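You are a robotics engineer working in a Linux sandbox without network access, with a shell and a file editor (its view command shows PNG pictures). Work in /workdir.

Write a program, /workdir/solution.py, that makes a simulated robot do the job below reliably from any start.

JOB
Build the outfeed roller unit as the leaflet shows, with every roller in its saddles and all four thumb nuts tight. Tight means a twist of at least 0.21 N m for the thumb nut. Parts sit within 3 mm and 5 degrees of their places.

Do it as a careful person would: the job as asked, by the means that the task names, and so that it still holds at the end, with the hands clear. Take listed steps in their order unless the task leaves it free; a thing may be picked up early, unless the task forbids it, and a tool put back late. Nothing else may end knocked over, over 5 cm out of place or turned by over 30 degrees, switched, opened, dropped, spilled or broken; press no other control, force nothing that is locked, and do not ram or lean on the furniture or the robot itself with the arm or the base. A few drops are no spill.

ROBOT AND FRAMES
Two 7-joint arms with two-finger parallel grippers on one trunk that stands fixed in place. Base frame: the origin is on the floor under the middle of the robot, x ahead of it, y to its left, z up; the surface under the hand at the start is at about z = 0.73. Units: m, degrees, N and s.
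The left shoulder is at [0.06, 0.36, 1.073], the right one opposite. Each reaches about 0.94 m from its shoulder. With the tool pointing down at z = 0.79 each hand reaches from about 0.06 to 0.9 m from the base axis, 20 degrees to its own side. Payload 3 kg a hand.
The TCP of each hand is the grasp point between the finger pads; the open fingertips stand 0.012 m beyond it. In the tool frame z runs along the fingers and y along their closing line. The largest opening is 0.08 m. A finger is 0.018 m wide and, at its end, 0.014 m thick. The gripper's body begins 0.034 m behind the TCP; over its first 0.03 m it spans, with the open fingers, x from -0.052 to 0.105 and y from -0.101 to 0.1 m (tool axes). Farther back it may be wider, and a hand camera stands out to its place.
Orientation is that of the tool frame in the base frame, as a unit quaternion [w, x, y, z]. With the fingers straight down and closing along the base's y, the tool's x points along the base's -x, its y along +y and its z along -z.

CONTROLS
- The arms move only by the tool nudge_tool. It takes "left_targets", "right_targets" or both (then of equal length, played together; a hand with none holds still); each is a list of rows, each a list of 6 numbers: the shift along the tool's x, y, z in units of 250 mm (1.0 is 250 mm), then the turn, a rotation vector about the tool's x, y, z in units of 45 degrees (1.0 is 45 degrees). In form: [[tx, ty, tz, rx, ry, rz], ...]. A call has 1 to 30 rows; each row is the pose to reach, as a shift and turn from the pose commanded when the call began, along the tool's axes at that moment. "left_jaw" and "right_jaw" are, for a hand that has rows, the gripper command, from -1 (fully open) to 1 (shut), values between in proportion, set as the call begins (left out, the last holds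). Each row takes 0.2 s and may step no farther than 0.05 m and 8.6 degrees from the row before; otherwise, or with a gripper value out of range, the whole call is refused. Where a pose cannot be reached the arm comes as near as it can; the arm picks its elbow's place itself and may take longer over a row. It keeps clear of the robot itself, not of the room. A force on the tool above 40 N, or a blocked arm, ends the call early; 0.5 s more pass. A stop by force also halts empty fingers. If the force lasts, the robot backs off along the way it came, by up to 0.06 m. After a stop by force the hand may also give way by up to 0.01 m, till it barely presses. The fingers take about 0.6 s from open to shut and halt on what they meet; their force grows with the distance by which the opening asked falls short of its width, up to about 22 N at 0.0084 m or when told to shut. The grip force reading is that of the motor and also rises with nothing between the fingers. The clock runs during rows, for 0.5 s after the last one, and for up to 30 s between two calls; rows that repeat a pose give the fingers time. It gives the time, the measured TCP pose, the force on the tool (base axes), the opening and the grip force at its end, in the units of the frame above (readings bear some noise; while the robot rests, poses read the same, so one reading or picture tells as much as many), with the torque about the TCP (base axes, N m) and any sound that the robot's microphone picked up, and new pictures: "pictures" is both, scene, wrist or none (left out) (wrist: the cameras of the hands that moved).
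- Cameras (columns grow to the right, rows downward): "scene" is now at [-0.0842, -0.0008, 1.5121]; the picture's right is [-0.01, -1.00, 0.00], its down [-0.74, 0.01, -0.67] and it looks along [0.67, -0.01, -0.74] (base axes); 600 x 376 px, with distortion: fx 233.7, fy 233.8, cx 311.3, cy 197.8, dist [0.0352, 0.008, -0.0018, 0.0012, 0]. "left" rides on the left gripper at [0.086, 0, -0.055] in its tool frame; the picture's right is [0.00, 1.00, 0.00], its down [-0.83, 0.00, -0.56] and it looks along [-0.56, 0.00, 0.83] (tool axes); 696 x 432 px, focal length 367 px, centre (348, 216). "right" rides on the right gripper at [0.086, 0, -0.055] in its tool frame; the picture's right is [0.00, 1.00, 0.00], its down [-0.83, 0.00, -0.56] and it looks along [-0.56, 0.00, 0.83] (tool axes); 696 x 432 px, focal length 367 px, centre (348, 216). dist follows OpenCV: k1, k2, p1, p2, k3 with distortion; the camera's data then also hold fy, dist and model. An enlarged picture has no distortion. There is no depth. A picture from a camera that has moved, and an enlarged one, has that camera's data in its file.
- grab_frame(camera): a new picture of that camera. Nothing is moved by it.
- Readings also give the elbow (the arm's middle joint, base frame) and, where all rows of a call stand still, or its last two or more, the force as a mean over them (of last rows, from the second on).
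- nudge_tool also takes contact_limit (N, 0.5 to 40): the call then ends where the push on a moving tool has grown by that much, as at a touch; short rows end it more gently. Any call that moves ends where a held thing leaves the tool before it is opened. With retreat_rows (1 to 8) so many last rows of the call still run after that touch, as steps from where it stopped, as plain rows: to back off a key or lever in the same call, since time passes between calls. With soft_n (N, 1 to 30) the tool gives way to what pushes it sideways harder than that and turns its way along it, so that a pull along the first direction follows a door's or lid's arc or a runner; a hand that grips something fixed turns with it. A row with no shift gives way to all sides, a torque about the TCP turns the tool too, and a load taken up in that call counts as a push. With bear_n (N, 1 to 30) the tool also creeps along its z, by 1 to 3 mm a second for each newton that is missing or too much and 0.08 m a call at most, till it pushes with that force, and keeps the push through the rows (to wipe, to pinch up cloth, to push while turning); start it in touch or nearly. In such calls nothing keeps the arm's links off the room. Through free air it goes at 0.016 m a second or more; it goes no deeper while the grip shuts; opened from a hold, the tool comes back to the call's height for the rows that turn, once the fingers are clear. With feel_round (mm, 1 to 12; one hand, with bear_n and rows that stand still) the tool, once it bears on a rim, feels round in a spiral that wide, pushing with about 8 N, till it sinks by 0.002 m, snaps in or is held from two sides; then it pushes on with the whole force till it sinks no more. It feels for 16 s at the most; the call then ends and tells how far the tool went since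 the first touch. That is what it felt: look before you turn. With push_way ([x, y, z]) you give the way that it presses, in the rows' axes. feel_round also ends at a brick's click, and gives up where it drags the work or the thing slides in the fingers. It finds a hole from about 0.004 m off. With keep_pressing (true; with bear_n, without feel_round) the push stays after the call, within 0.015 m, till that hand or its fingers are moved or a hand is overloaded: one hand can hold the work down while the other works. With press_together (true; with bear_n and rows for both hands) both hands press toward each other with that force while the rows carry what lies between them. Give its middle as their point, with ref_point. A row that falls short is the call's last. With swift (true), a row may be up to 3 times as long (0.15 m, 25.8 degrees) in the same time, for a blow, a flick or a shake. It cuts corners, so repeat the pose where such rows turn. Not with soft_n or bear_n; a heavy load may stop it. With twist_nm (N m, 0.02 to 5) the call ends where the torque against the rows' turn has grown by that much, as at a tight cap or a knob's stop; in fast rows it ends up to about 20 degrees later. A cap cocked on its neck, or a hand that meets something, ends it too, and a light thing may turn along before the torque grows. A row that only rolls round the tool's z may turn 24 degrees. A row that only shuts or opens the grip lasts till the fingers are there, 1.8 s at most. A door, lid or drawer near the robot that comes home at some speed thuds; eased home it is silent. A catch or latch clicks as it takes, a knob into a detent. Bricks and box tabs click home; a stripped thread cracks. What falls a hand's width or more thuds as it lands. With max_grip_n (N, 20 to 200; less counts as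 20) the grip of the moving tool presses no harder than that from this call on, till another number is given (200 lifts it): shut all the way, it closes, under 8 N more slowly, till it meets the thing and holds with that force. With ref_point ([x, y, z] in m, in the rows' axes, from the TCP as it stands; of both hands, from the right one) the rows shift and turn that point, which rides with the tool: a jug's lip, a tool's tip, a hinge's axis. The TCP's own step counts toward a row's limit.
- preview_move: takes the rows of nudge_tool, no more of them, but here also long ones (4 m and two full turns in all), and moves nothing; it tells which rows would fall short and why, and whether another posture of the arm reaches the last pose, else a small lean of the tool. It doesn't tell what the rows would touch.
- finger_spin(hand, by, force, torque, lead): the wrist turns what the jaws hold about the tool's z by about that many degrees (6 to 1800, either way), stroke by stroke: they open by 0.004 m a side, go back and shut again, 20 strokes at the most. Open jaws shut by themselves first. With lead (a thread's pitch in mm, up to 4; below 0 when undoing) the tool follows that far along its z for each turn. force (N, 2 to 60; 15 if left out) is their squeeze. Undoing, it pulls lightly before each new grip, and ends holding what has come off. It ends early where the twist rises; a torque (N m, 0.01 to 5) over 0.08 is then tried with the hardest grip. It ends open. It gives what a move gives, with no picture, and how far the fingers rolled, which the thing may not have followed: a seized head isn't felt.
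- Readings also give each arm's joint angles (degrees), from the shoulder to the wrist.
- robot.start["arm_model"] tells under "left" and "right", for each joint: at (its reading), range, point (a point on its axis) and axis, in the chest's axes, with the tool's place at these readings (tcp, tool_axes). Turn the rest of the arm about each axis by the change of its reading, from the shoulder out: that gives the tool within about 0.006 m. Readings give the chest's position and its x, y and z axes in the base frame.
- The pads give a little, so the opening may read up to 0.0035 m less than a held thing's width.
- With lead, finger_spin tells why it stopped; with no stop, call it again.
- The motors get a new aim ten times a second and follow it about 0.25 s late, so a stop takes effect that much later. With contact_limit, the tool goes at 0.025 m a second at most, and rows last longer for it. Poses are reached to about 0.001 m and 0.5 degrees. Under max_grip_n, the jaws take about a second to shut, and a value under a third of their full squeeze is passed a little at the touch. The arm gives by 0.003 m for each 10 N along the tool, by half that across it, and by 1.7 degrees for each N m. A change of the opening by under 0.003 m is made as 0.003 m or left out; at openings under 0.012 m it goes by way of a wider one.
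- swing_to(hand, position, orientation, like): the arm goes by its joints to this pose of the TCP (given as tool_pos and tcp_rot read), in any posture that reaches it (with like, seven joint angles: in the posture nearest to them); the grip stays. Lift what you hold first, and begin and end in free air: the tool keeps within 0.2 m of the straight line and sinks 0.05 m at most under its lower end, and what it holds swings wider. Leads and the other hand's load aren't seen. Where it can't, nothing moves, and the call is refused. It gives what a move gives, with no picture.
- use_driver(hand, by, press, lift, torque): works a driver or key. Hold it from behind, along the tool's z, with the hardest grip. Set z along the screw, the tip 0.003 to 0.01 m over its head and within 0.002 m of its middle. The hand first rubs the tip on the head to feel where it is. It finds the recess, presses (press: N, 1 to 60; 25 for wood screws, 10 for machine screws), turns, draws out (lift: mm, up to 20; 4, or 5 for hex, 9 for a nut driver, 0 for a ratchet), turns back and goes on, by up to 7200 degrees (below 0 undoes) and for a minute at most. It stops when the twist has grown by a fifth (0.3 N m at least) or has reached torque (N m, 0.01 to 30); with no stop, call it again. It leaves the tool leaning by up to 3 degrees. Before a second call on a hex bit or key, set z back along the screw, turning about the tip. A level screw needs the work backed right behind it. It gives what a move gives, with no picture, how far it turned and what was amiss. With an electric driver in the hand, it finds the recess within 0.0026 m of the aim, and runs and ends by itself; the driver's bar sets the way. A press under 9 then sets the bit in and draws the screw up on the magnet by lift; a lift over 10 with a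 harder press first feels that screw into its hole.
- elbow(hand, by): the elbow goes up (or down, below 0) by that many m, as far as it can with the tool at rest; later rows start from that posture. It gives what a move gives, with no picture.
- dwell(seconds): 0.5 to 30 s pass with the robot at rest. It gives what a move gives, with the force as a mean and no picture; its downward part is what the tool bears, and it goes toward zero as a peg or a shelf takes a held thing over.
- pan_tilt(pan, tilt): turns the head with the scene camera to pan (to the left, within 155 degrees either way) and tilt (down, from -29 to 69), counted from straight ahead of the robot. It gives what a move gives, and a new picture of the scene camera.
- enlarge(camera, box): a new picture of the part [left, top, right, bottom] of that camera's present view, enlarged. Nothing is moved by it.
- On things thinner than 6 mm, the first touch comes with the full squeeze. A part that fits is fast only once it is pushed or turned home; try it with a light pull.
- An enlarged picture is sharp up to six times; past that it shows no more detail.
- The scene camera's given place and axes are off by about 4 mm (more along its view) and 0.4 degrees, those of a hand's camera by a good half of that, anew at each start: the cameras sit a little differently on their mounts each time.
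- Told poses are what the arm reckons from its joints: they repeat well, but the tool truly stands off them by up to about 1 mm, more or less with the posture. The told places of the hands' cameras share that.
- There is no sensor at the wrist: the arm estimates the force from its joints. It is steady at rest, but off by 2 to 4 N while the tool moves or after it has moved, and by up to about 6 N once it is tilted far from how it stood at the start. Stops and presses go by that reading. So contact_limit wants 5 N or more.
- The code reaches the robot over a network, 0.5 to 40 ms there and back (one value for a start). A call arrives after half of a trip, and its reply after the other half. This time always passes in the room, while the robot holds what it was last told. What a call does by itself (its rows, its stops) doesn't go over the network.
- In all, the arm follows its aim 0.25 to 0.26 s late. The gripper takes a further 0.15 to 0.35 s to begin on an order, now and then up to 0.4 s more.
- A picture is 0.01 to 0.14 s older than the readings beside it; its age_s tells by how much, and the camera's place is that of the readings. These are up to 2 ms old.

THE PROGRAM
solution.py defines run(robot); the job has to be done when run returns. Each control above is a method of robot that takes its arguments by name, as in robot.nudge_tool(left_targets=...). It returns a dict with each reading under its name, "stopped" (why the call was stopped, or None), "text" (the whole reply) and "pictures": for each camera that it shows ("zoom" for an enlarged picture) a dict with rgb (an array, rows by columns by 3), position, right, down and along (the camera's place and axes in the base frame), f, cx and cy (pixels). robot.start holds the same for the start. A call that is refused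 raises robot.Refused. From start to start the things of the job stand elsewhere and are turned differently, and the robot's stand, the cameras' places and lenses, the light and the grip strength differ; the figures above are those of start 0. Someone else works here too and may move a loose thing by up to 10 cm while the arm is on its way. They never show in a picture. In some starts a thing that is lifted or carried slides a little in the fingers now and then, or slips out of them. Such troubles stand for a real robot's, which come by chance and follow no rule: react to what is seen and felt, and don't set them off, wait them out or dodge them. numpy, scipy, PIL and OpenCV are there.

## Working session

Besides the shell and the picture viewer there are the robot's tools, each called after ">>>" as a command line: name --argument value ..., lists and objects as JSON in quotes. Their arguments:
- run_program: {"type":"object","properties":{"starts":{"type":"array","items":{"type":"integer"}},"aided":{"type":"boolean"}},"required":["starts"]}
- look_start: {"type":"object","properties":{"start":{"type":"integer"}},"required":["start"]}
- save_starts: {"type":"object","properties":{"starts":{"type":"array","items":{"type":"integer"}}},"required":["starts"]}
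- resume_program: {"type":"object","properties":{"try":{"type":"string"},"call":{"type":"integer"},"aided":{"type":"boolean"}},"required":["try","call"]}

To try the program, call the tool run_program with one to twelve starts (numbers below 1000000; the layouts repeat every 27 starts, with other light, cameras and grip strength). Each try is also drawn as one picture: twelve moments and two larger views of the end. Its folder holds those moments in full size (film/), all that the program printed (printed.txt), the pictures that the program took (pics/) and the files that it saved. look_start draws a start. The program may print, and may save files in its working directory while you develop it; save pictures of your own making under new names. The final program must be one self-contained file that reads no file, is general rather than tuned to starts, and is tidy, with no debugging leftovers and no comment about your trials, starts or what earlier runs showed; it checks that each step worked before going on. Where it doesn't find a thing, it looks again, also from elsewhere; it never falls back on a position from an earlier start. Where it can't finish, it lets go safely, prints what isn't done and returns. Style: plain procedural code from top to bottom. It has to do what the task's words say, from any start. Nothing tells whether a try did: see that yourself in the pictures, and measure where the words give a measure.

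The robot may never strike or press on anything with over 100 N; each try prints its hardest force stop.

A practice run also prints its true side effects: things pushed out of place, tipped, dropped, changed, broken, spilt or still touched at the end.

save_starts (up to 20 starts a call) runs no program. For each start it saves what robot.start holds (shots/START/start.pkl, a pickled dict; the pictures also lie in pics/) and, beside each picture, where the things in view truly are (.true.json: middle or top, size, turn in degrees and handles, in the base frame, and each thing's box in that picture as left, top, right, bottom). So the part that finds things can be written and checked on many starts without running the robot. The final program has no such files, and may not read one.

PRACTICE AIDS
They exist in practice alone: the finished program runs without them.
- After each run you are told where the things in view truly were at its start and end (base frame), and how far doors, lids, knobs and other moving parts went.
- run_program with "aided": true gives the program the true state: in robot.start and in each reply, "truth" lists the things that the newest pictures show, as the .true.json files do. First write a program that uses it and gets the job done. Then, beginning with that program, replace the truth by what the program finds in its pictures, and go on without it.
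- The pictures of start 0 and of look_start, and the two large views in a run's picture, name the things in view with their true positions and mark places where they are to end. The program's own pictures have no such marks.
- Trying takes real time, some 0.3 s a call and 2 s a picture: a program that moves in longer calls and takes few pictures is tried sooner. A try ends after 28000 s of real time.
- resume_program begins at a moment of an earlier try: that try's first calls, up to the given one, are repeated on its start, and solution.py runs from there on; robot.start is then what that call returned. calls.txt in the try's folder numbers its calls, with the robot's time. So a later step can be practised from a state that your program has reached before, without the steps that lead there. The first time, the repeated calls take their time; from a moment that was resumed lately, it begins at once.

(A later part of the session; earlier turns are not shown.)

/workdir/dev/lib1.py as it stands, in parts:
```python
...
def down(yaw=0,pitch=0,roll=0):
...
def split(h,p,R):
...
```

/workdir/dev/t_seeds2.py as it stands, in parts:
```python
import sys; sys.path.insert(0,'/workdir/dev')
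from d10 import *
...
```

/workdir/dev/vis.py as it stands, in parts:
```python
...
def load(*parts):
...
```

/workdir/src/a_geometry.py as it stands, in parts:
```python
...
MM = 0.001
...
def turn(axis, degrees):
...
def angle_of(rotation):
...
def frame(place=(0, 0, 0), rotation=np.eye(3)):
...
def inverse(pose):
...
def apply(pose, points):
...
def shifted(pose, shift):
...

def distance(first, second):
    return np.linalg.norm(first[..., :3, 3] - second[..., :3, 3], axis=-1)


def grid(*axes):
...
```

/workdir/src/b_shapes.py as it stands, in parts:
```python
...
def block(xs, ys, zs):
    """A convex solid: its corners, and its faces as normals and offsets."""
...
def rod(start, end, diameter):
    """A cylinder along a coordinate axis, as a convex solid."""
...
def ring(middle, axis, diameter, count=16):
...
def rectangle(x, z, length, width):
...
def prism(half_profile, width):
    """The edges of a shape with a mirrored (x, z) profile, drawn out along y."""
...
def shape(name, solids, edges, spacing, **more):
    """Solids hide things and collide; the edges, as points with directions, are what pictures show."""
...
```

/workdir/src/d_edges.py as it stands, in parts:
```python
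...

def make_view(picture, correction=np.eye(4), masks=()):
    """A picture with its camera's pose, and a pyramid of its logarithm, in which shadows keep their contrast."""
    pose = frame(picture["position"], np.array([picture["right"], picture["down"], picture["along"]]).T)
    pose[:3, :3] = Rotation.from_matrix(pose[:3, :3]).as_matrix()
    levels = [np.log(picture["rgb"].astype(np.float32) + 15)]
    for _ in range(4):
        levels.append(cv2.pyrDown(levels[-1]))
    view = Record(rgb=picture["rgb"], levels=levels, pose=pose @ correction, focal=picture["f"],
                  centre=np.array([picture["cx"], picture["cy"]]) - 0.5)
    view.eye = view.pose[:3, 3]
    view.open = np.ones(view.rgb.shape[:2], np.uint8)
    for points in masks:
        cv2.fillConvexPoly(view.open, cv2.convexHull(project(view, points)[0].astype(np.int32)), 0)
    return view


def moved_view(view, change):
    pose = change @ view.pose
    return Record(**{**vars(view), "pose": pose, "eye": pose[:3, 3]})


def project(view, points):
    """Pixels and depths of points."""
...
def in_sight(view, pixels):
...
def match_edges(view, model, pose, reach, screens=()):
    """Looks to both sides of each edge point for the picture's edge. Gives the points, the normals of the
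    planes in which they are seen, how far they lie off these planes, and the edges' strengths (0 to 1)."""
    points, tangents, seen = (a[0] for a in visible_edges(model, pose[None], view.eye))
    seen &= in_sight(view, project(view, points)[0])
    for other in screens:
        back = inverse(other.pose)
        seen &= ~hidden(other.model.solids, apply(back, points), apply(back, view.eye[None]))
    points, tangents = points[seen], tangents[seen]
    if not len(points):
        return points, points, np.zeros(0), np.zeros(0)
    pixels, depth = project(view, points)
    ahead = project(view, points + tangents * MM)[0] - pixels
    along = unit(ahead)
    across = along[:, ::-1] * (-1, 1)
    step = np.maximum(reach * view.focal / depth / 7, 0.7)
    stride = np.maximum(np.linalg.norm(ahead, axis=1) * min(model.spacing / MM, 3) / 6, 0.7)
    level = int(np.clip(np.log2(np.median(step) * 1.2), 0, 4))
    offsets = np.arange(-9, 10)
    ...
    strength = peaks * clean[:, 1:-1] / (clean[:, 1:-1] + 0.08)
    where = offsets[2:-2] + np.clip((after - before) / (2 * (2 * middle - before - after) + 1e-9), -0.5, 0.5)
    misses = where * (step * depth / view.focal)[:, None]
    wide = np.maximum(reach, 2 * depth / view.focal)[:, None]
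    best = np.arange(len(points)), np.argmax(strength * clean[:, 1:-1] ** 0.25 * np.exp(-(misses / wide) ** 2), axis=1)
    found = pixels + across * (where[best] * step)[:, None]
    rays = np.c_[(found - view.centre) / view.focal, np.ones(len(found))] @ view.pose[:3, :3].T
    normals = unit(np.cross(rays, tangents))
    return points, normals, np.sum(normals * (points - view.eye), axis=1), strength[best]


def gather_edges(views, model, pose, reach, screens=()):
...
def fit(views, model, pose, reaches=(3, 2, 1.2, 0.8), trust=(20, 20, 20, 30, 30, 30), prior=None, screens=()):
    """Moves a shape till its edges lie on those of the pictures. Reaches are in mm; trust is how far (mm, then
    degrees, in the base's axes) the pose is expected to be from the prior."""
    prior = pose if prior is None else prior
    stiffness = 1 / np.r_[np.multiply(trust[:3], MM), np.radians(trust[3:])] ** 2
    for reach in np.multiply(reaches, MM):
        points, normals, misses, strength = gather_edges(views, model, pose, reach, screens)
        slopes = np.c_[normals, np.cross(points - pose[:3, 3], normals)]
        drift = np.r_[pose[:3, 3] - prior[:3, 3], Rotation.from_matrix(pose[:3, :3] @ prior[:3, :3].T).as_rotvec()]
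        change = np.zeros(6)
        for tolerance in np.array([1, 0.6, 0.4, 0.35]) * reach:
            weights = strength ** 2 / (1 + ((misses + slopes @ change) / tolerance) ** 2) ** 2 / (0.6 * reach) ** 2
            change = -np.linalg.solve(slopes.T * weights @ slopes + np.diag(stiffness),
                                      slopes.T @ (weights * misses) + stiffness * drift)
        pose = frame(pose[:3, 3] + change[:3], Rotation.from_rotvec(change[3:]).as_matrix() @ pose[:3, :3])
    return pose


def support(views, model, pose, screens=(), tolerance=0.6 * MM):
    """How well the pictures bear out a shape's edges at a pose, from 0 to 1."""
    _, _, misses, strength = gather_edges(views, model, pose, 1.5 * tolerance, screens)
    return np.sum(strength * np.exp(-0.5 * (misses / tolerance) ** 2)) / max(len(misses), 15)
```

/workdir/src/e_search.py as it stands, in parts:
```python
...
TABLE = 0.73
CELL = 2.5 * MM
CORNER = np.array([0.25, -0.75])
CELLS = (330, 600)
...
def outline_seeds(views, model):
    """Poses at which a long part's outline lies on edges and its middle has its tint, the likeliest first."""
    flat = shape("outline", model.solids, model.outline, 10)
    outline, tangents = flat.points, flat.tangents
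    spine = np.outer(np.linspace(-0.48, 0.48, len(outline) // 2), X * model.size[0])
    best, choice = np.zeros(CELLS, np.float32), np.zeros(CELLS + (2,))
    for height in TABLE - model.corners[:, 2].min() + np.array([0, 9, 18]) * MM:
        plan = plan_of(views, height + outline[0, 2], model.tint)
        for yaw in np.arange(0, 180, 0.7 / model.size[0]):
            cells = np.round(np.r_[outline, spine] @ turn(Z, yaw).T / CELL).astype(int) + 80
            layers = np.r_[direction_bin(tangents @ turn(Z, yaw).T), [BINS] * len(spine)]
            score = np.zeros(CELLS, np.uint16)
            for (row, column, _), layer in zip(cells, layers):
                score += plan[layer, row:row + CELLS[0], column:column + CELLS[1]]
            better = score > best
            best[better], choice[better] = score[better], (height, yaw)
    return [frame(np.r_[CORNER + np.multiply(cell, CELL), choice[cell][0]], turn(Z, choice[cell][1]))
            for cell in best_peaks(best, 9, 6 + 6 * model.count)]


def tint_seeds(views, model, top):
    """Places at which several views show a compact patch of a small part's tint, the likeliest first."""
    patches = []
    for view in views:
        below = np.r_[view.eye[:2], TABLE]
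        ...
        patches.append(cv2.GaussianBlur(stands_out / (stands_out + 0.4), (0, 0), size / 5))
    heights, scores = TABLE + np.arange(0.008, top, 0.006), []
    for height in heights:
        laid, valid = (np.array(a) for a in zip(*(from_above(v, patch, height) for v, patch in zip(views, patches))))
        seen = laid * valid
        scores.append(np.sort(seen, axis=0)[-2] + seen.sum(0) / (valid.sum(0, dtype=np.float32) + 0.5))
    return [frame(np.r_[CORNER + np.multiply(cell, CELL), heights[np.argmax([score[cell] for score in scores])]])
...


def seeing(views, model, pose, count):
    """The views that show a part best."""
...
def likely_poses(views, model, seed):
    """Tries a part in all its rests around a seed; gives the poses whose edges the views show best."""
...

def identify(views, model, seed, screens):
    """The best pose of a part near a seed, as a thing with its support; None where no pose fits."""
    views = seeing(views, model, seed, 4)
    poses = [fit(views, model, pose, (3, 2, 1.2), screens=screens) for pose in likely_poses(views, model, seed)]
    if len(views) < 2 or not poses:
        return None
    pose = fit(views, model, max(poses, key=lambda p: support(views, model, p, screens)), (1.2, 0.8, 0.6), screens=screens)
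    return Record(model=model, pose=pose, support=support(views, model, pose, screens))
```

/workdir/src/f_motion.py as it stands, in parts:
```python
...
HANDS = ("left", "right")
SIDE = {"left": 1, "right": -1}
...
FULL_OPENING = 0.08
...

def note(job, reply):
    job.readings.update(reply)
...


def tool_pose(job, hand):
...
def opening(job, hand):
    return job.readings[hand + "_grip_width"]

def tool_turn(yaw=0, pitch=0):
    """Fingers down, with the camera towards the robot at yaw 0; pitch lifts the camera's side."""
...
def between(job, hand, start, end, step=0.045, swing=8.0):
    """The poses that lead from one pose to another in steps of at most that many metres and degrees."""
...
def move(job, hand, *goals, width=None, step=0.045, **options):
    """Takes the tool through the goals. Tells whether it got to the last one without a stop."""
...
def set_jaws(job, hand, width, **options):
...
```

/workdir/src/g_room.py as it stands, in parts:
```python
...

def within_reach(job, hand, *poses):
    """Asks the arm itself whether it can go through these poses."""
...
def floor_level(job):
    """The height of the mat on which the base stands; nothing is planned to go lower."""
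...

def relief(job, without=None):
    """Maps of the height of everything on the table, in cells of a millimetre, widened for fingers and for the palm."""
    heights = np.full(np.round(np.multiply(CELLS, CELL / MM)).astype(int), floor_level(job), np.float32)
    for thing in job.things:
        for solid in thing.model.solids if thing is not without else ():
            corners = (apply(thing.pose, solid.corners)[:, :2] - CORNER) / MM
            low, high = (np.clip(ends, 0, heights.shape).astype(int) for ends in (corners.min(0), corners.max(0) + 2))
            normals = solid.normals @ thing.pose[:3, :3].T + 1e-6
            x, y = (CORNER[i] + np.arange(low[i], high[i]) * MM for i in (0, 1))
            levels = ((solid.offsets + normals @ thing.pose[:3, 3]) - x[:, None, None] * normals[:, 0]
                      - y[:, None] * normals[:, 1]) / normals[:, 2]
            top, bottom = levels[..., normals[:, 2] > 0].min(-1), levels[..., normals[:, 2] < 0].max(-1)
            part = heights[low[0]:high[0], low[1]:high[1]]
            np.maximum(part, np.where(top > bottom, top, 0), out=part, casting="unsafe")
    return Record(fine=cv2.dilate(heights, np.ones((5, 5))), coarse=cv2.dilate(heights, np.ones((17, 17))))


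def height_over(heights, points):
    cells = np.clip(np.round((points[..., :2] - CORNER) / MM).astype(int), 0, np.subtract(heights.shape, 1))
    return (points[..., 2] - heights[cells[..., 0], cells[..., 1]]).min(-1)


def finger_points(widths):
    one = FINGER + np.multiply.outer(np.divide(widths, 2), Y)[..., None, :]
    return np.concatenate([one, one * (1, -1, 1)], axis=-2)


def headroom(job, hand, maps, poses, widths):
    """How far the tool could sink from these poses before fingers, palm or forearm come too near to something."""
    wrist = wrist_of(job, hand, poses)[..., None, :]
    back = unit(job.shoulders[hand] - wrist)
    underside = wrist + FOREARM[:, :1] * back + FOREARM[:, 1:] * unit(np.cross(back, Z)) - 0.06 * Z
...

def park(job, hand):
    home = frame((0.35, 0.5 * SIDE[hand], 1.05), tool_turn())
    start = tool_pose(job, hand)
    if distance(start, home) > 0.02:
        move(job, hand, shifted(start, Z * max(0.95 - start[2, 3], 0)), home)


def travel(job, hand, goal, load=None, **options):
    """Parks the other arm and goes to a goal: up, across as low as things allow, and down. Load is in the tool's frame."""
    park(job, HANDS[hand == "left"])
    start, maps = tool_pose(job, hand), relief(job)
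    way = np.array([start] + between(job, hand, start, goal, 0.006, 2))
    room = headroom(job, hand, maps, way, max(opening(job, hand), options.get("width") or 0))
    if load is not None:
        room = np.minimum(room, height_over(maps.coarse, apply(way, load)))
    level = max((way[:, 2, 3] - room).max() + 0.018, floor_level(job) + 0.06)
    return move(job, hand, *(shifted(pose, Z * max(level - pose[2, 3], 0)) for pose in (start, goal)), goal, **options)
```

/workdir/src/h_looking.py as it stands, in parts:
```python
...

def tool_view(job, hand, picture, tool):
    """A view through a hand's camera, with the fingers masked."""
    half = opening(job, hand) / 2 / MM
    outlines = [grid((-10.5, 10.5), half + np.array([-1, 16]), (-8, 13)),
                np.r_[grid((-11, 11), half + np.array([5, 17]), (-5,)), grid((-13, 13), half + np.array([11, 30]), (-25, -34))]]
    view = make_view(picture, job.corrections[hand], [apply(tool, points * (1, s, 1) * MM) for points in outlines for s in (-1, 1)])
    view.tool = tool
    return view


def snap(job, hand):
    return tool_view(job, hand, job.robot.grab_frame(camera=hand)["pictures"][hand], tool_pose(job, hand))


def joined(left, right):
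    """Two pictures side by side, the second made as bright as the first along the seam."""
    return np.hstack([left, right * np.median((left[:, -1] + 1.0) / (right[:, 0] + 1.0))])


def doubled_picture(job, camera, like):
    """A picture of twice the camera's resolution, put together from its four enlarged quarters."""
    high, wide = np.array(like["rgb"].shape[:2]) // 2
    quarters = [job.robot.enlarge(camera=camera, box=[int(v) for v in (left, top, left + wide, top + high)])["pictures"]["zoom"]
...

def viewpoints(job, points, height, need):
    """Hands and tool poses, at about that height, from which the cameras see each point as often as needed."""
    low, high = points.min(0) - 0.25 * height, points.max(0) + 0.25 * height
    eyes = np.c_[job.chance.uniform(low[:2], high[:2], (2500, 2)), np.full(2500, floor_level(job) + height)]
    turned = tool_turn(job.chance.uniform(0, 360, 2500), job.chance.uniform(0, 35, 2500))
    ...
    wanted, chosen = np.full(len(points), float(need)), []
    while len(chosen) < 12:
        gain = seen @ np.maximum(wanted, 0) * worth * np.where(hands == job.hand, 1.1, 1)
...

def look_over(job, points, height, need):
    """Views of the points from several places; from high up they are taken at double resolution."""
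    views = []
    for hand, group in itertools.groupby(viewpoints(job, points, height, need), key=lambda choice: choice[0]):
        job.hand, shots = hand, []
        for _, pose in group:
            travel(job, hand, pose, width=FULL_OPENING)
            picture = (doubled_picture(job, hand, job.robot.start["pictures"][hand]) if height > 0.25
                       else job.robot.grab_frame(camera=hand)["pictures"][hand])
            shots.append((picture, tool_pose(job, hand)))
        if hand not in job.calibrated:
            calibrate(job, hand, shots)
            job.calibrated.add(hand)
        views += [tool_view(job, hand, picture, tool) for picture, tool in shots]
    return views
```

View /workdir/v/a.png

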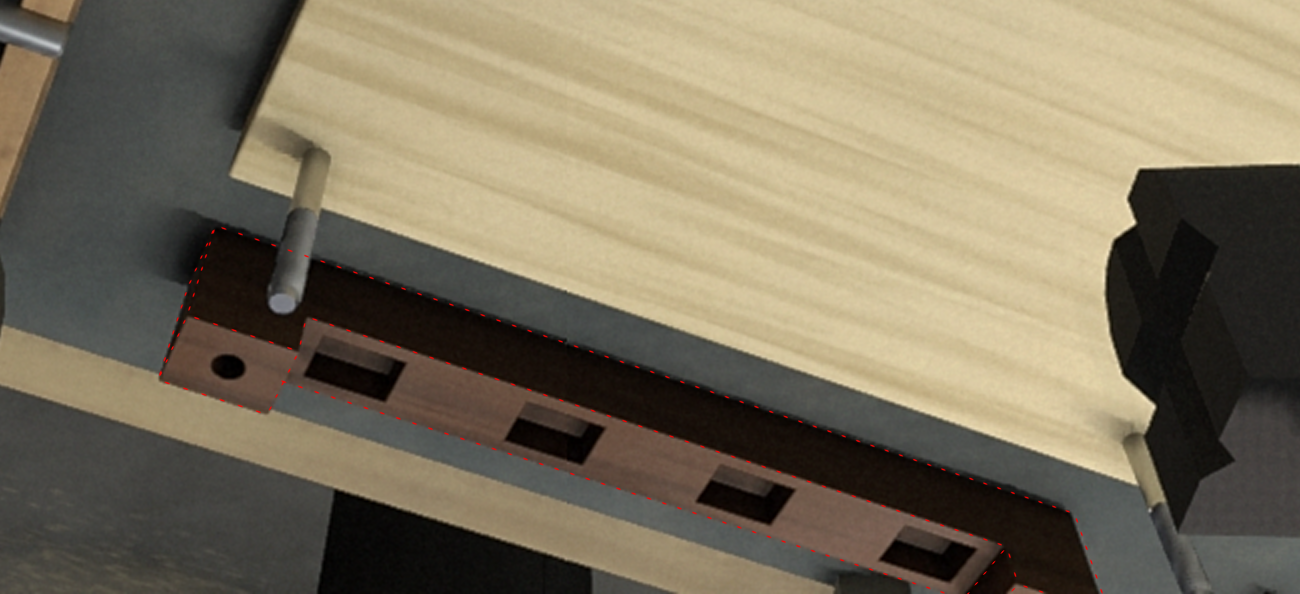

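```bash
cd /workdir; python3 - <<'EOF'
def sub(f,old,new,cnt=1):
    s=open(f).read(); assert old in s,(f,old[:40]); open(f,'w').write(s.replace(old,new))
def between_(f,a,b,new):
    s=open(f).read(); i=s.index(a); j=s.index(b,i) if b else len(s); open(f,'w').write(s[:i]+new+s[j:])

# shapes
s=open('src/b_shapes.py').read()
s+='''

def moved_solid(solid, pose):
    normals = solid.normals @ pose[:3, :3].T
    moved = Record(corners=apply(pose, solid.corners), normals=normals, offsets=solid.offsets + normals @ pose[:3, 3],
                   radius=solid.radius)
    if solid.radius:
        moved.start, moved.end = apply(pose, np.array([solid.start, solid.end]))
        moved.axis = pose[:3, :3] @ solid.axis
    return moved


def compound(members):
    """One shape made of several, each given with its pose."""
    return Record(solids=[moved_solid(solid, pose) for model, pose in members for solid in model.solids],
                  points=np.concatenate([apply(pose, model.points) for model, pose in members]),
                  tangents=np.concatenate([model.tangents @ pose[:3, :3].T for model, pose in members]), spacing=5 * MM)


def inside(model, points, margin=0):
    return np.any([np.all(points @ solid.normals.T <= solid.offsets + margin, axis=-1) for solid in model.solids], axis=0)
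'''
open('src/b_shapes.py','w').write(s)

open('src/c_parts.py','w').write('''

# ---------------------------------------------------------------- the things (mm; x along each, z up as built)
# outline, tint, rests and doubt serve the search: the rough shape from above, the weights of the logarithms of red,
# green and blue that pick a thing out, the ways it may lie, and how far off a first guess may be. seats are the
# places in the base's frame, and entry is how far over its seat a part begins to fit.

def turns(axis, angles):
    return turn(axis, np.array(angles, float))


def combined(*sets):
    """Every product of one matrix from each set."""
    result = sets[0]
    for more in sets[1:]:
        result = (result[:, None] @ more[None]).reshape((-1,) + more.shape[1:])
    return result


def bars(name, apart, length, height):
    """Two wooden bars side by side, on which parts lie ready."""
    tops = [edge for x in (-apart / 2, apart / 2) for edge in rectangle(x, height / 2, 12, length)]
    solids = [block((x - 6, x + 6), (-length / 2, length / 2), (-height / 2, height / 2)) for x in (-apart / 2, apart / 2)]
    return shape(name, solids, tops, 4, count=1, outline=tops, tint=(0, 0, 0), rests=turns(Z, (0, -1, 1)), doubt=(5, 5, 5))


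STUDS = grid((-128, 128), (-74, 74))
POCKETS = (-93, -31, 31, 93)
HALF_TURNS = turns(Z, (0, 180))
TILTS = np.r_[[np.eye(3)], turns(X, (-28, 28)), turns(Y, (-28, 28))]

BASE = shape(
    "base", [block((-148, 148), (-90, 90), (-18, 0))] + [rod((x, y, 0), (x, y, 49), 7.7) for x, y in STUDS],
    prism([(148, -17.2), (148, -0.8)], 180) + [edge for x, y in STUDS for edge in ring((x, y, 50.6), Z, 6.1, 8)], 7,
    count=1, outline=rectangle(0, 0, 296, 180), tint=(0, 0, 0), rests=turns(Z, (0, -1, 1)), doubt=(5, 5, 10))

RAIL = shape(
    "side rail",
    [block((-144, 144), (-13, 13), (-17, 4.3))] + [block((s * 112, s * 144), (-13, 13), (-17, 17)) for s in (-1, 1)],
    prism([(143.7, -16.7), (143.7, 16.7), (112.2, 16.7), (112.2, 4.6)], 25.8)
    + [edge for x in POCKETS for edge in rectangle(x, 4, 25, 17)]
    + [edge for x, z in grid((-128, 128), (-16.7, 16.7)) for edge in ring((x, 0, z), Z, 9, 8)], 4,
    count=2, outline=rectangle(0, 7, 288, 25), tint=(5, -10, 5), doubt=(15, 7.5, 12.5),
    rests=combined(turns(Z, (0, -1, 1)), turns(X, (0, 90, 180, 270))),
    symmetries=HALF_TURNS, seats=frame(grid((0,), (-74, 74), (17,)) * MM), entry=51 * MM)

SADDLE = shape(
    "saddle", [block((-12, 12), (-8, 8), (-11, 0))] + [block((s * 5.6, s * 12), (-8, 8), (-11, 11)) for s in (-1, 1)],
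    prism([(11.9, -10.7), (11.9, 10.7), (5.6, 10.7), (5.6, -0.2)], 15.85), 2.5,
    count=8, outline=None, tint=(-0.6, 0, 1.6), doubt=(5, 5, 10),
    rests=combined(turns(Z, range(0, 360, 15)), TILTS, np.r_[turns(X, (0, 90, 180)), turns(Y, (90,))]),
    symmetries=HALF_TURNS, seats=frame(grid(POCKETS, (-74, 74), (23,)) * MM), entry=10 * MM)

ROLLER = shape(
    "roller", [rod((-55, 0, 0), (55, 0, 0), 36.2)] + [rod((s * 60, 0, 0), (s * 81.5, 0, 0), 9.85) for s in (-1, 1)],
    [edge for s in (-1, 1) for edge in ring((s * 56.1, 0, 0), X, 34.3, 20) + ring((s * 81.6, 0, 0), X, 9.5, 8)], 5,
    count=4, outline=rectangle(0, 0, 112, 37) + [((s * 62, y, 0), (s * 82, y, 0)) for s, y in grid((-1, 1), (-5, 5))],
    tint=(0, 0, 0), doubt=(10, 5, 10), rests=combined(turns(Z, (0, -2, 2)), turns(Y, (0, -7, 7))),
    symmetries=combined(HALF_TURNS, turns(X, range(-42, 43, 6))),
    seats=frame(grid(POCKETS, (0,), (28,)) * MM, turn(Z, 90)), entry=11 * MM)

KEEPER = shape(
    "keeper strip", [block((-144, 144), (-11, 11), (-4, 4))],
    prism([(143.7, -3.7), (143.7, 3.7)], 21.9) + [edge for x in (-128, 128) for edge in ring((x, 0, 3.7), Z, 9.5, 10)], 4,
    count=2, outline=rectangle(0, 3, 288, 23), tint=(-4, 4, 0), doubt=(10, 5, 10),
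    rests=combined(turns(Z, (0, -1, 1)), turns(Y, (0, -2, 2))),
    symmetries=HALF_TURNS, seats=frame(grid((0,), (-74, 74), (38,)) * MM), entry=17 * MM)

NUT = shape(
    "thumb nut", [rod((0, 0, -1.6), (0, 0, 7), 29.3), rod((0, 0, -7.5), (0, 0, -2), 16)],
    ring((0, 0, 7.5), Z, 28.3, 24) + ring((0, 0, -2.1), Z, 29, 24) + ring((0, 0, -7.5), Z, 16, 14)
    + ring((0, 0, 7.5), Z, 7.8, 10) + ring((0, 0, -7.5), Z, 7.8, 10), 3,
    count=4, outline=None, tint=(0.5, 0.5, -1), doubt=(5, 5, 10),
    rests=np.r_[turns(X, (0, 180)), combined(turns(Z, range(0, 360, 30)), turns(X, (18, 36, 90, 155)))],
    symmetries=turns(Z, range(0, 360, 10)), seats=frame(np.c_[STUDS, [49.5] * 4] * MM), entry=8.5 * MM)

PARTS = (RAIL, SADDLE, ROLLER, KEEPER, NUT)

RACK, STICKS = bars("roller rack", 145, 258, 21), bars("sticks", 180, 100, 10)
MAT = shape("mat", [block((-400, 400), (-180, 180), (-9, 0))], rectangle(0, 0, 800, 360), 12)
LEAFLET = shape("leaflet", [block((-215, 215), (-150, 150), (-3, 3))], rectangle(0, 0, 420, 297), 12)

FINGERS = shape("open fingers", [block((-20, 20), (-100, 100), (-120, -110))], [
    np.add(edge, 40 * Y) * (1, side, 1) for side in (-1, 1) for edge in (
        ((6.5, 1, 11.38), (6.5, 8, 11.38)), ((-8.9, 0.5, -5.58), (-8.9, 7.5, -5.58)),
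        ((8.76, 0.5, -5.58), (8.76, 7.5, -5.58)), ((-8.75, 0, -6), (-8.75, 0, 0)), ((-8.75, 0, 5), (-8.75, 0, 8)),
        ((5, 0, 11.9), (2, 0, 11.9)), ((-2, 0, 11.9), (-5, 0, 11.9)), ((8.75, 9.48, -5.5), (8.75, 9.48, 7)),
        ((7, 7.8, -5.58), (-7, 7.8, -5.58)))], 1)
''')

f='src/d_edges.py'
between_(f,'def make_view','def moved_view','''def make_view(picture, correction=np.eye(4)):
    """A picture with its camera's pose, and a pyramid of its logarithm, in which shadows keep their contrast."""
    pose = frame(picture["position"], np.array([picture["right"], picture["down"], picture["along"]]).T)
    pose[:3, :3] = Rotation.from_matrix(pose[:3, :3]).as_matrix()
    pose = pose @ correction
    levels = [np.log(picture["rgb"].astype(np.float32) + 15)]
    for _ in range(4):
        levels.append(cv2.pyrDown(levels[-1]))
    return Record(levels=levels, pose=pose, eye=pose[:3, 3], focal=picture["f"],
                  centre=np.array([picture["cx"], picture["cy"]]) - 0.5, open=np.ones(levels[0].shape[:2], np.uint8))


def masked_view(view, bodies):
    """The view without what these convex bodies, given by their corners, cover."""
    mask = view.open.copy()
    for corners in bodies:
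        cv2.fillConvexPoly(mask, cv2.convexHull(project(view, corners)[0].astype(np.int32)), 0)
    return Record(**{**vars(view), "open": mask})


''')
sub(f,'''planes in which they are seen, how far they lie off these planes, and the edges' strengths (0 to 1)."""''','''planes in which they are seen, how far they lie off these planes, the edges' strengths (0 to 1), and which
    of them run along the shape."""''')
sub(f,"return points, points, np.zeros(0), np.zeros(0)","return points, points, np.zeros(0), np.zeros(0), np.zeros(0, bool)")
sub(f,"np.sum(normals * (points - view.eye), axis=1), strength[best]","np.sum(normals * (points - view.eye), axis=1), strength[best], abs(tangents @ pose[:3, 0]) > 0.9")
sub(f,"points, normals, misses, strength = gather","points, normals, misses, strength, _ = gather")
between_(f,'def support',None,'''def support(views, model, pose, screens=(), tolerance=0.6 * MM):
    """How well the pictures bear out a shape at a pose, from 0 to 1. Edges along and across it both have to agree."""
    _, _, misses, strength, lengthwise = gather_edges(views, model, pose, 1.5 * tolerance, screens)
    agreement = strength * np.exp(-0.5 * (misses / tolerance) ** 2)
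    return np.sqrt(np.prod([agreement[group].sum() / max(group.sum(), 6) for group in (lengthwise, ~lengthwise)]))


def best_fit(views, model, starts, screens=(), tolerance=0.6 * MM, **how):
    """Fits a shape from several starts; gives the best fit as a thing."""
    poses = [fit(views, model, start, screens=screens, **how) for start in starts]
    supports = [support(views, model, pose, screens, tolerance) for pose in poses]
    return Record(model=model, pose=poses[np.argmax(supports)], support=max(supports), seat=None, tries=0)
''')

f='src/e_search.py'
sub(f,"np.array([0, 9, 18]) * MM","np.array([0, 9, 18, 27]) * MM")
sub(f,"0.7 / model.size[0])","0.7 / model.size.max())")
sub(f,'''def tint_seeds(views, model, top):
    """Places at which several views show a compact patch of a small part's tint, the likeliest first."""''','''def tint_seeds(views, model, maps, top):
    """Places just over a surface at which several views show a compact patch of a small part's tint, the likeliest first."""''')
sub(f,'''    heights, scores = TABLE + np.arange(0.008, top, 0.006), []
''','''    heights, scores = TABLE + np.arange(0.008, top, 0.006), []
    lowest, highest = (cv2.resize(level, CELLS[::-1], interpolation=cv2.INTER_NEAREST) for level in (maps.fine, maps.coarse))
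''')
sub(f,'''        scores.append(np.sort(seen, axis=0)[-2] + seen.sum(0) / (valid.sum(0, dtype=np.float32) + 0.5))''','''        score = np.sort(seen, axis=0)[-2] + seen.sum(0) / (valid.sum(0, dtype=np.float32) + 0.5)
        scores.append(score * (height > lowest) * (height < highest + 0.024))''')
sub(f,"7, 80)]","7, 12 + 5 * model.count)]")
between_(f,'def identify',None,'''def identify(views, model, seed, screens):
    """The thing that fits best near a seed, whichever way it lies; None where the views don't show that place."""
    views = seeing(views, model, seed, 4)
    starts = likely_poses(views, model, seed)
    if len(views) < 2 or not starts:
        return None
    rough = best_fit(views, model, starts, screens, reaches=(3, 2, 1.2))
    return best_fit(views, model, [rough.pose], screens, reaches=(1.2, 0.8, 0.6))


def has_tint(views, thing):
    """Tells whether a long part shows its colour along its middle."""
    if not thing.model.outline or not any(thing.model.tint):
        return True
    spine, tints = apply(thing.pose, np.outer(np.linspace(-0.48, 0.48, 40), X * thing.model.size[0])), []
    for view in views:
        pixels = project(view, spine)[0]
        columns, rows = pixels[in_sight(view, pixels)].astype(int).T
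        tints += list(view.levels[0][rows, columns] @ thing.model.tint)
    return len(tints) > 0 and np.median(tints) > 0.3
''')

f='src/g_room.py'
between_(f,'def within_reach','def height_over','''def relief(job, without=None):
    """Maps of the height of all that is on the table, in cells of a millimetre: a fine one for the fingers, which
    leaves one thing out, and a coarse one for the rest of the hand."""
    heights = np.full(np.round(np.multiply(CELLS, CELL / MM)).astype(int), job.floor, np.float32)
    for thing in job.things:
        if thing is not without:
            emboss(heights, thing)
    fine = cv2.dilate(heights, np.ones((5, 5)))
    if without in job.things:
        emboss(heights, without)
    return Record(fine=fine, coarse=cv2.dilate(heights, np.ones((17, 17))))


def emboss(heights, thing):
    for solid in (moved_solid(solid, thing.pose) for solid in thing.model.solids):
        cells = (solid.corners[:, :2] - CORNER) / MM
        low, high = (np.clip(ends, 0, heights.shape).astype(int) for ends in (cells.min(0), cells.max(0) + 2))
        x, y = (CORNER[i] + np.arange(low[i], high[i]) * MM for i in (0, 1))
        upward = solid.normals[:, 2] + 1e-6
        levels = (solid.offsets - x[:, None, None] * solid.normals[:, 0] - y[:, None] * solid.normals[:, 1]) / upward
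        top, bottom = levels[..., upward > 0].min(-1), levels[..., upward < 0].max(-1)
        part = heights[low[0]:high[0], low[1]:high[1]]
        np.maximum(part, np.where(top > bottom, top, 0), out=part, casting="unsafe")


def heights_at(heights, points):
    cells = np.clip(np.round((points[..., :2] - CORNER) / MM).astype(int), 0, np.subtract(heights.shape, 1))
    return heights[cells[..., 0], cells[..., 1]]


''')
between_(f,'def height_over','def finger_points','''def height_over(heights, points):
    return (points[..., 2] - heights_at(heights, points)).min(-1)


''')
between_(f,'def park',None,'''def park(job, hand):
    home = frame((0.35, 0.5 * SIDE[hand], 1.05), tool_turn())
    start = tool_pose(job, hand)
    if distance(start, home) > 0.02:
        move(job, hand, raised(start, max(0.95 - start[2, 3], 0)), home)


def room_for(job, hand, maps, poses, width):
    """The headroom of a hand, together with the part that it carries."""
    room = headroom(job, hand, maps, poses, width)
    if job.load is None:
        return room
    body = np.r_[job.load.model.points, job.load.model.corners]
    return np.minimum(room, height_over(maps.coarse, apply(poses @ job.load.held, body)))


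def travel(job, hand, goal, width=None, clearance=-np.inf):
    """Parks the other arm and goes to a goal, which is raised till it has that clearance: straight if the way is
    short and free, otherwise up, across as low as things allow, and down."""
    park(job, other_hand(hand))
    start, maps = tool_pose(job, hand), relief(job)
    widest = max(opening(job, hand), width or 0)
    goal = raised(goal, max(clearance - room_for(job, hand, maps, goal, widest), 0))
    way = np.array([start] + between(job, hand, start, goal, 0.006, 2))
    room = room_for(job, hand, maps, way, widest)
    if np.linalg.norm((goal - start)[:2, 3]) < 0.07 and room.min() > 6 * MM:
        return move(job, hand, goal, width=width, step=0.03)
    level = max((way[:, 2, 3] - room).max() + 0.018, job.floor + 0.085)
    return move(job, hand, *(raised(pose, max(level - pose[2, 3], 0)) for pose in (start, goal)), goal, width=width)
''')
sub('src/a_geometry.py','''def distance(''','''def raised(pose, height):
    return shifted(pose, np.multiply.outer(height, Z))


def distance(''')
sub('src/f_motion.py','''def note(''','''def other_hand(hand):
    return HANDS[hand == "left"]


def note(''')

f='src/h_looking.py'
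between_(f,'def tool_view','def joined','''def tool_view(job, hand, picture, tool):
    """A view through a hand's camera, without the fingers."""
    half = opening(job, hand) / 2 / MM
    finger = [grid((-10.5, 10.5), half + np.array([-1, 16]), (-8, 13)),
              np.r_[grid((-11, 11), half + np.array([5, 17]), (-5,)), grid((-13, 13), half + np.array([11, 30]), (-25, -34))]]
    return masked_view(make_view(picture, job.corrections[hand]),
                       [apply(tool, corners * (1, side, 1) * MM) for corners in finger for side in (-1, 1)])


def snap(job, hand):
    return tool_view(job, hand, job.robot.grab_frame(camera=hand)["pictures"][hand], tool_pose(job, hand))


def look_from(job, hand, pose):
    """A view from that pose, or from over it, with the empty fingers wide open."""
    travel(job, hand, pose, FULL_OPENING, clearance=0.012)
    if opening(job, hand) < FULL_OPENING - 2 * MM:
        set_jaws(job, hand, FULL_OPENING)
    return snap(job, hand)


''')
between_(f,'def doubled_picture','def viewpoints','''def doubled_picture(job, hand):
    """A picture of twice the camera's resolution, put together from its four enlarged quarters."""
    high, wide = (size // 2 for size in job.lenses[hand].open.shape)
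    quarters = [job.robot.enlarge(camera=hand, box=[left, top, left + wide, top + high])["pictures"]["zoom"]
                for top in (0, high) for left in (0, wide)]
    halves = [joined(left["rgb"], right["rgb"]).swapaxes(0, 1) for left, right in (quarters[:2], quarters[2:])]
    return {**quarters[0], "rgb": np.ascontiguousarray(joined(*halves).swapaxes(0, 1).clip(0, 255), np.uint8)}


def calibrate(job, hand, shots):
    """Finds how a hand's camera really sits, from where its pictures (with their tool poses) show the open fingers."""
    job.shots[hand] = (job.shots[hand] + shots)[-10:]
    views = [moved_view(make_view(picture), inverse(tool)) for picture, tool in job.shots[hand]]
    starts = [frame(views[0].pose[:3, 2] * depth * MM) for depth in (-4.5, -1.5, 1.5, 4.5)]
    fingers = best_fit(views, FINGERS, starts, tolerance=0.2 * MM, reaches=(2.5, 1.6, 1, 0.6, 0.4, 0.3),
                       trust=(4, 4, 4, 0.2, 0.2, 0.2), prior=np.eye(4))
    job.corrections[hand] = inverse(views[0].pose) @ inverse(fingers.pose) @ views[0].pose


''')
sub(f,"floor_level(job) + height","job.floor + height")
sub(f,"while len(chosen) < 12","while len(chosen) < 16")
between_(f,'def look_over',None,'''def look_over(job, points, height, need):
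    """Views of the points from several places; from high up they are taken at double resolution."""
    views = []
    for hand, group in itertools.groupby(viewpoints(job, points, height, need), key=lambda choice: choice[0]):
        job.hand, shots = hand, []
        for _, pose in group:
            if height < 0.25:
                views.append(look_from(job, hand, pose))
            else:
                travel(job, hand, pose, FULL_OPENING)
                shots.append((doubled_picture(job, hand), tool_pose(job, hand)))
        if shots:
            calibrate(job, hand, shots)
            views += [tool_view(job, hand, picture, tool) for picture, tool in shots]
    return views
''')
EOF
cat > src/i_finding.py <<'EOF'


# ---------------------------------------------------------------- keeping track of the things

CONVINCING = 0.45


def things_of(job, model):
    return [thing for thing in job.things if thing.model is model]


def loose_parts(job, model):
    return [part for part in things_of(job, model) if part.seat is None]


def free_seats(job, model):
    return sorted(set(range(model.count)) - {part.seat for part in things_of(job, model)})


def others_than(job, thing):
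    return [other for other in job.things if other is not thing]


def forget(job, part):
    job.things, job.last_seen = others_than(job, part), part.pose[:3, 3]


def overlap(first, second):
    """Tells whether the middle line of either thing runs through the other."""
    lines = (apply(inverse(b.pose) @ a.pose, np.outer((-0.3, -0.1, 0, 0.1, 0.3), X * a.model.size[0]))
             for a, b in ((first, second), (second, first)))
    return any(inside(thing.model, line, -0.5 * MM).any() for thing, line in zip((second, first), lines)) or (
        distance(first.pose, second.pose) < 12 * MM)


def misfit(model, pose, goal):
    """How far a part's pose is from a goal: across and upwards in mm, and in degrees, its symmetries aside."""
    relative = inverse(goal) @ pose
    if model is ROLLER or model is NUT:
        axis = 0 if model is ROLLER else 2
        angle = np.degrees(np.arccos(min(abs(relative[0, 0]) if model is ROLLER else relative[axis, axis], 1)))
    else:
        angle = angle_of(relative[:3, :3] @ model.symmetries).min()
    shift = (pose - goal)[:3, 3] / MM
    return np.hypot(*shift[:2]), shift[2], angle


def settle(job, part):
    """Notes in which seat a part sits, if in any. A nut counts from the tip of its stud on."""
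    part.seat = None
    for seat in free_seats(job, part.model):
        across, up, angle = misfit(part.model, part.pose, job.base.pose @ part.model.seats[seat])
        if across < 2.5 and -3 < up < (10 if part.model is NUT else 2.5) and angle < (8 if part.model is NUT else 4.5):
            part.seat = seat


def spot(job, views, model, top):
    """Adds the missing things of a kind that the views show; small ones are sought up to that height over the table."""
    if len(views) < 2 or len(things_of(job, model)) == model.count:
        return
    seeds = outline_seeds(views, model) if model.outline else tint_seeds(views, model, relief(job), top)
    finds = [find for find in (identify(views, model, seed, job.things) for seed in seeds) if find]
    for find in sorted(finds, key=lambda find: -find.support):
        if (len(things_of(job, model)) < model.count and find.support > CONVINCING and has_tint(views, find)
                and not any(overlap(find, thing) for thing in job.things)):
            job.things.append(find)
            if model in PARTS:
                settle(job, find)


def find_again(job, views, part, more_starts=()):
    """Measures a part anew where it should be. If it isn't there, it is forgotten and sought elsewhere in the views."""
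    others = others_than(job, part)
    found = best_fit(views, part.model, [part.pose, *more_starts], others, trust=(5, 5, 5, 10, 10, 10))
    if found.support < 0.6 or not part.model.outline:
        level = turn(Z, np.degrees(np.arctan2(part.pose[1, 0], part.pose[0, 0])))
        rival = identify(views, part.model, frame(part.pose[:3, 3], level), others)
        if rival and rival.support > found.support + 0.02:
            found = rival
    if found.support > CONVINCING and not any(overlap(found, other) for other in others):
        part.pose = found.pose
        settle(job, part)
        return True
    forget(job, part)
    spot(job, views, part.model, 0.08)
    return False


def put_base(job, pose):
    """Notes the base's pose; what is built on it goes along."""
    for part in job.things:
        if part.seat is not None:
            part.pose = pose @ inverse(job.base.pose) @ part.pose
    job.base.pose = pose


def measure_unit(job, views):
    """Measures the base with all that is built on it, most finely by the last view. Tells whether it is there."""
    built = [part for part in job.things if part.seat is not None and part.model is not NUT]
    whole = compound([(BASE, np.eye(4))] + [(part.model, part.model.seats[part.seat]) for part in built])
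    screens = [part for part in job.things if part.model in PARTS and not any(part is other for other in built)]
    rough = best_fit(views, whole, [job.base.pose], screens, reaches=(4, 3, 2, 1.2, 0.8), trust=(4, 4, 2, 0.4, 0.4, 1.5))
    if rough.support < 0.35:
        return False
    put_base(job, fit(views[-1:], whole, rough.pose, (1.2, 0.8, 0.6), (1, 1, 0.6, 0.1, 0.1, 0.2), screens=screens))
    return True


def area(middle, half_x, half_y):
    return np.r_[middle[:2], TABLE + 0.015] + grid(np.linspace(-half_x, half_x, 9), np.linspace(-half_y, half_y, 19), (0,))


def flat_thing(views, model, starts, trust):
    """The mat or the leaflet, sought from rough starts, as a list of one thing or of none."""
    rough = best_fit(views[:1] if model is LEAFLET else views, model, starts, tolerance=3 * MM, reaches=(25, 15, 8, 4), trust=trust)
    thing = best_fit(views, model, [rough.pose], tolerance=2 * MM, reaches=(6, 4, 2.5), trust=trust)
    return [thing] if thing.support > 0.25 else []


def overview(job):
    """Finds the middle of the work and the leaflet, roughly, with the head's camera."""
    for hand in HANDS:
        park(job, hand)
    high, wide = note(job, job.robot.pan_tilt(pan=0, tilt=43))["pictures"]["scene"]["rgb"].shape[:2]
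    box = [wide // 4, high // 4, wide * 3 // 4, high * 3 // 4]
    view = make_view(job.robot.enlarge(camera="scene", box=box)["pictures"]["zoom"])
    middle = outline_seeds([view], BASE)[0][:3, 3]
    places = grid(np.arange(0.25, 0.4, 0.03), np.arange(-0.16, 0.17, 0.04), (0,)) + np.r_[middle[:2], TABLE + 0.129]
    starts = combined(frame(places), frame(rotation=turns(Z, (-97, -90, -83)) @ turn(X, 60)))
    job.things = [thing for thing in job.things if thing.model is not LEAFLET]
    job.things += flat_thing([view], LEAFLET, starts, (30, 30, 1, 0.5, 0.5, 8))
    return middle


def survey(job, middle, half_x=0.23, half_y=0.47):
    """Looks over the table from high up and finds all loose things afresh. Tells whether the base was found."""
    views = look_over(job, area(middle, half_x, half_y), 0.33, 3)
    finds = [identify(views, BASE, seed, ()) for seed in outline_seeds(views, BASE)]
    base = max((find for find in finds if find), key=lambda find: find.support, default=None)
    if base and base.support > CONVINCING:
        job.base = job.base or base
        poses = base.pose @ frame(rotation=HALF_TURNS)
        put_base(job, poses[np.argmax(poses[:, :3, 0] @ job.base.pose[:3, 0])])
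        job.things = [job.base] + [thing for thing in job.things if thing.seat is not None or thing.model is LEAFLET]
        starts = job.base.pose @ frame(grid((-0.04, 0, 0.04), (-0.04, 0, 0.04), (-0.018,)))
        job.things += flat_thing(views, MAT, starts, (40, 40, 1, 0.1, 0.1, 5))
        job.floor = min(apply(thing.pose, thing.model.corners)[:, 2].mean() - thing.model.size[2] / 2
                        for thing in [job.base] + things_of(job, MAT))
        for model in (KEEPER, RAIL, ROLLER, RACK, STICKS, NUT, SADDLE):
            spot(job, views, model, 0.035)
    return bool(base) and base.support > CONVINCING


def search(job, model):
    """Seeks a part of this kind: around the place where one was lost, then all over the table, then further out."""
    if job.last_seen is not None:
        spot(job, look_over(job, area(job.last_seen, 0.12, 0.12), 0.2, 3), model, 0.08)
        job.last_seen = None
    for half_x, half_y in ((0.23, 0.47), (0.33, 0.6)):
        if not loose_parts(job, model) and free_seats(job, model):
            spot(job, look_over(job, area(job.base.pose[:3, 3], half_x, half_y), 0.33, 3), model, 0.08)
EOF
cat > dev/d10.py <<'EOF'
import sys; sys.path.insert(0,'/workdir/dev')
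from vis import *
import glob,os
g={}
for f in sorted(glob.glob('/workdir/src/*.py')): exec(compile(open(f).read(),f,'exec'),g)
globals().update(g)
STARTS=[0,1,2,3,5,6,7,8,9,10,12,13]
def raw(s):
    d=pickle.load(open(f'/workdir/runs/010_start{s}/data.pkl','rb'))
    for h,p,t in d['shots']:
        im=cv2.imdecode(p['rgb'],1); H,W=432,696
        hs=[joined(im[t:t+H,:W],im[t:t+H,W:]).swapaxes(0,1) for t in (0,H)]
        p['rgb']=np.ascontiguousarray(joined(*hs).swapaxes(0,1)).clip(0,255).astype(np.uint8)
    return d
def fakejob():
    return Record(corrections={h:np.eye(4) for h in HANDS},readings={h+'_grip_width':.08 for h in HANDS},things=[],shots={h:[] for h in HANDS},floor=TABLE,base=None,load=None,last_seen=None,hand='right',chance=np.random.default_rng(0),shoulders={h:np.array([.06,.36*SIDE[h],1.073]) for h in HANDS})
def data(s):
    d=raw(s); job=fakejob()
    for h in HANDS: calibrate(job,h,[(p,t) for hh,p,t in d['shots'] if hh==h])
    V=[tool_view(job,h,p,t) for h,p,t in d['shots']]
    for v,(h,p,t) in zip(V,d['shots']): v.hand=h; v.rgb=p['rgb']
    return job,V,d
def loadjob(s):
    job=fakejob(); T,job.floor=pickle.load(open(f'/workdir/dev/job{s}.pkl','rb'))
    M={m.name:m for m in (*PARTS,BASE,MAT,RACK,STICKS,LEAFLET)}
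    job.things=[Record(model=M[n],pose=p,support=su,seat=None,tries=0) for n,p,su in T]; job.base=job.things[0]
    return job
EOF
cat > dev/t_survey.py <<'EOF'
import sys; sys.path.insert(0,'/workdir/dev')
from d10 import *
np.set_printoptions(precision=3,suppress=True,linewidth=200)
for s in map(int,sys.argv[1:]):
    job,V,d=data(s); t0=time.time()
    g['look_over']=lambda *a:V; g['park']=lambda *a:None
    job.robot=Record(pan_tilt=lambda **k:dict(pictures=dict(scene=d['scene'])),enlarge=lambda **k:dict(pictures=dict(zoom=d['scene'])))
    mid=overview(job); t1=time.time()
    survey(job,mid); print('start',s,'%.0f+%.0fs'%(t1-t0,time.time()-t1),'floor %.4f'%job.floor,end=' ')
    for m in (LEAFLET,MAT,RACK,STICKS):
        for t in things_of(job,m): print(m.name[:4],'%.2f'%t.support,np.round((t.pose-job.base.pose)[:3,3]*1e3).astype(int),end=' ')
    print(); print('   ',end='')
    for m in (BASE,)+PARTS:
        T=[t for t in d['truth'] if m.name.split()[-1] in t['name']]
        print(m.name[:6],*['%.2f'%t.support+('' if len(T)<m.count or min(np.linalg.norm(t.pose[:3,3]-u['centre']) for u in T)<.005 else '!') for t in things_of(job,m)],'' if len(things_of(job,m))==m.count else 'MISSING',end='| ')
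    print(flush=True)
    pickle.dump(([(t.model.name,t.pose,t.support) for t in job.things],job.floor),open(f'/workdir/dev/job{s}.pkl','wb'))
EOF
export OMP_NUM_THREADS=1 OPENBLAS_NUM_THREADS=1; (python3 dev/t_survey.py 0 1 2 3 5 6 > /tmp/o1 2>&1 &  python3 dev/t_survey.py 7 8 9 10 12 13 > /tmp/o2 2>&1; wait); cat /tmp/o1 /tmp/o2
```

```text
start 0 3+93s floor 0.7279 mat 0.75 [ -8  -1 -20] roll 0.56 [-28 426  -9] 
   base 0.74 | side r 0.74 0.70 | saddle 0.81 0.78 0.75 0.72 0.67 0.65 0.63 0.56! | roller 0.78 0.69 0.68 0.67 | keeper 0.74 0.73 | thumb  0.76 0.74 0.72 0.71 | 
start 1 2+90s floor 0.7281 mat 0.75 [ -8  -1 -19] roll 0.52 [-29 279  -6] stic 0.62 [-174  -98   -6] 
   base 0.83 | side r 0.78 0.75 | saddle 0.80 0.79 0.78 0.75 0.73 0.72 0.69 0.67 | roller 0.71 0.70 0.61 0.60 | keeper 0.83 0.79 | thumb  0.76 0.73 0.72 0.72 | 
start 2 2+95s floor 0.7282 mat 0.75 [ -8   0 -19] 
   base 0.65 | side r MISSING| saddle 0.58 0.57 0.56 0.56 0.54 0.53 0.53 0.52 | roller 0.61 0.60 0.57 0.56 | keeper 0.62 0.59 | thumb  0.70 0.63 0.59 0.56 | 
start 3 2+69s floor 0.7269 mat 0.78 [ -9  -2 -20] roll 0.48 [-27 279  -9] 
   base 0.68 | side r 0.64 0.62 | saddle 0.77 0.74 0.72 0.70 0.69 0.64 0.64 0.64 | roller 0.67 0.66 0.65 0.55 | keeper 0.67 0.64 | thumb  0.77 0.76 0.74 0.69 | 
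start 5 1+64s floor 0.7283 mat 0.78 [ -8   1 -19] roll 0.46 [-29 430 -12] 
   base 0.74 | side r 0.69 0.60 | saddle 0.77 0.76 0.74 0.69 0.67 0.65 0.64 0.64 | roller 0.63 0.62 0.61 0.59 | keeper 0.70 0.70 | thumb  0.74 0.73 0.69 0.67 | 
start 6 1+62s floor 0.7289 mat 0.80 [ -8   0 -20] roll 0.52 [-28 280  -7] 
   base 0.74 | side r MISSING| saddle 0.77 0.76 0.76 0.75 0.75 0.74 0.74! 0.72 | roller 0.73 0.68 0.68 0.64 | keeper 0.80 0.76 | thumb  0.79 0.78 0.70 0.66 | 
start 7 2+89s floor 0.7274 mat 0.80 [ -7  -1 -20] roll 0.66 [-27 427  -7] stic 0.46 [-66 284 -18] 
   base 0.68 | side r 0.78 0.72 | saddle 0.82 0.79 0.78 0.78 0.76 0.73 0.72 0.65! | roller 0.73 0.68 0.64 0.63 | keeper 0.76 0.76 | thumb  0.76 0.75 0.74 0.71 | 
start 8 2+90s floor 0.7284 mat 0.73 [ -8   0 -19] roll 0.48 [-27 428  -9] 
   base 0.68 | side r 0.65 0.62 | saddle 0.76 0.75 0.74 0.73 0.72 0.70 0.69 0.65! | roller 0.68 0.68 0.67 0.65 | keeper 0.75 0.74 | thumb  0.75 0.72 0.67 0.63 | 
start 9 2+90s floor 0.7291 mat 0.80 [ -8   0 -20] roll 0.49 [-28 428  -9] stic 0.51 [-26 287  -7] 
   base 0.57 | side r MISSING| saddle 0.78 0.75 0.74 0.71 0.67 0.67 0.66 0.61! | roller 0.63 0.62 0.59 0.53 | keeper 0.74 0.68 | thumb  0.74 0.72 0.72 0.68 | 
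start 10 2+68s floor 0.7286 mat 0.72 [ -8  -1 -19] roll 0.46 [-29 279  -5] 
   base 0.66 | side r MISSING| saddle 0.67 0.67 0.66 0.65 0.65 0.65 0.62 0.57 | roller 0.61 0.59 0.57 0.56 | keeper 0.64 0.62 | thumb  0.66 0.66 0.66 0.61 | 
start 12 1+62s floor 0.7285 mat 0.72 [ -8  -1 -18] roll 0.52 [-29 279  -5] 
   base 0.62 | side r 0.72 0.66 | saddle 0.78 0.69 0.64 0.63 0.59 0.58 0.57! 0.55 | roller 0.65 0.63 0.60 MISSING| keeper 0.65 0.62 | thumb  0.73 0.72 0.71 0.62 | 
start 13 1+4s floor 0.7300 
   base MISSING| side r MISSING| saddle MISSING| roller MISSING| keeper MISSING| thumb  MISSING| 
```

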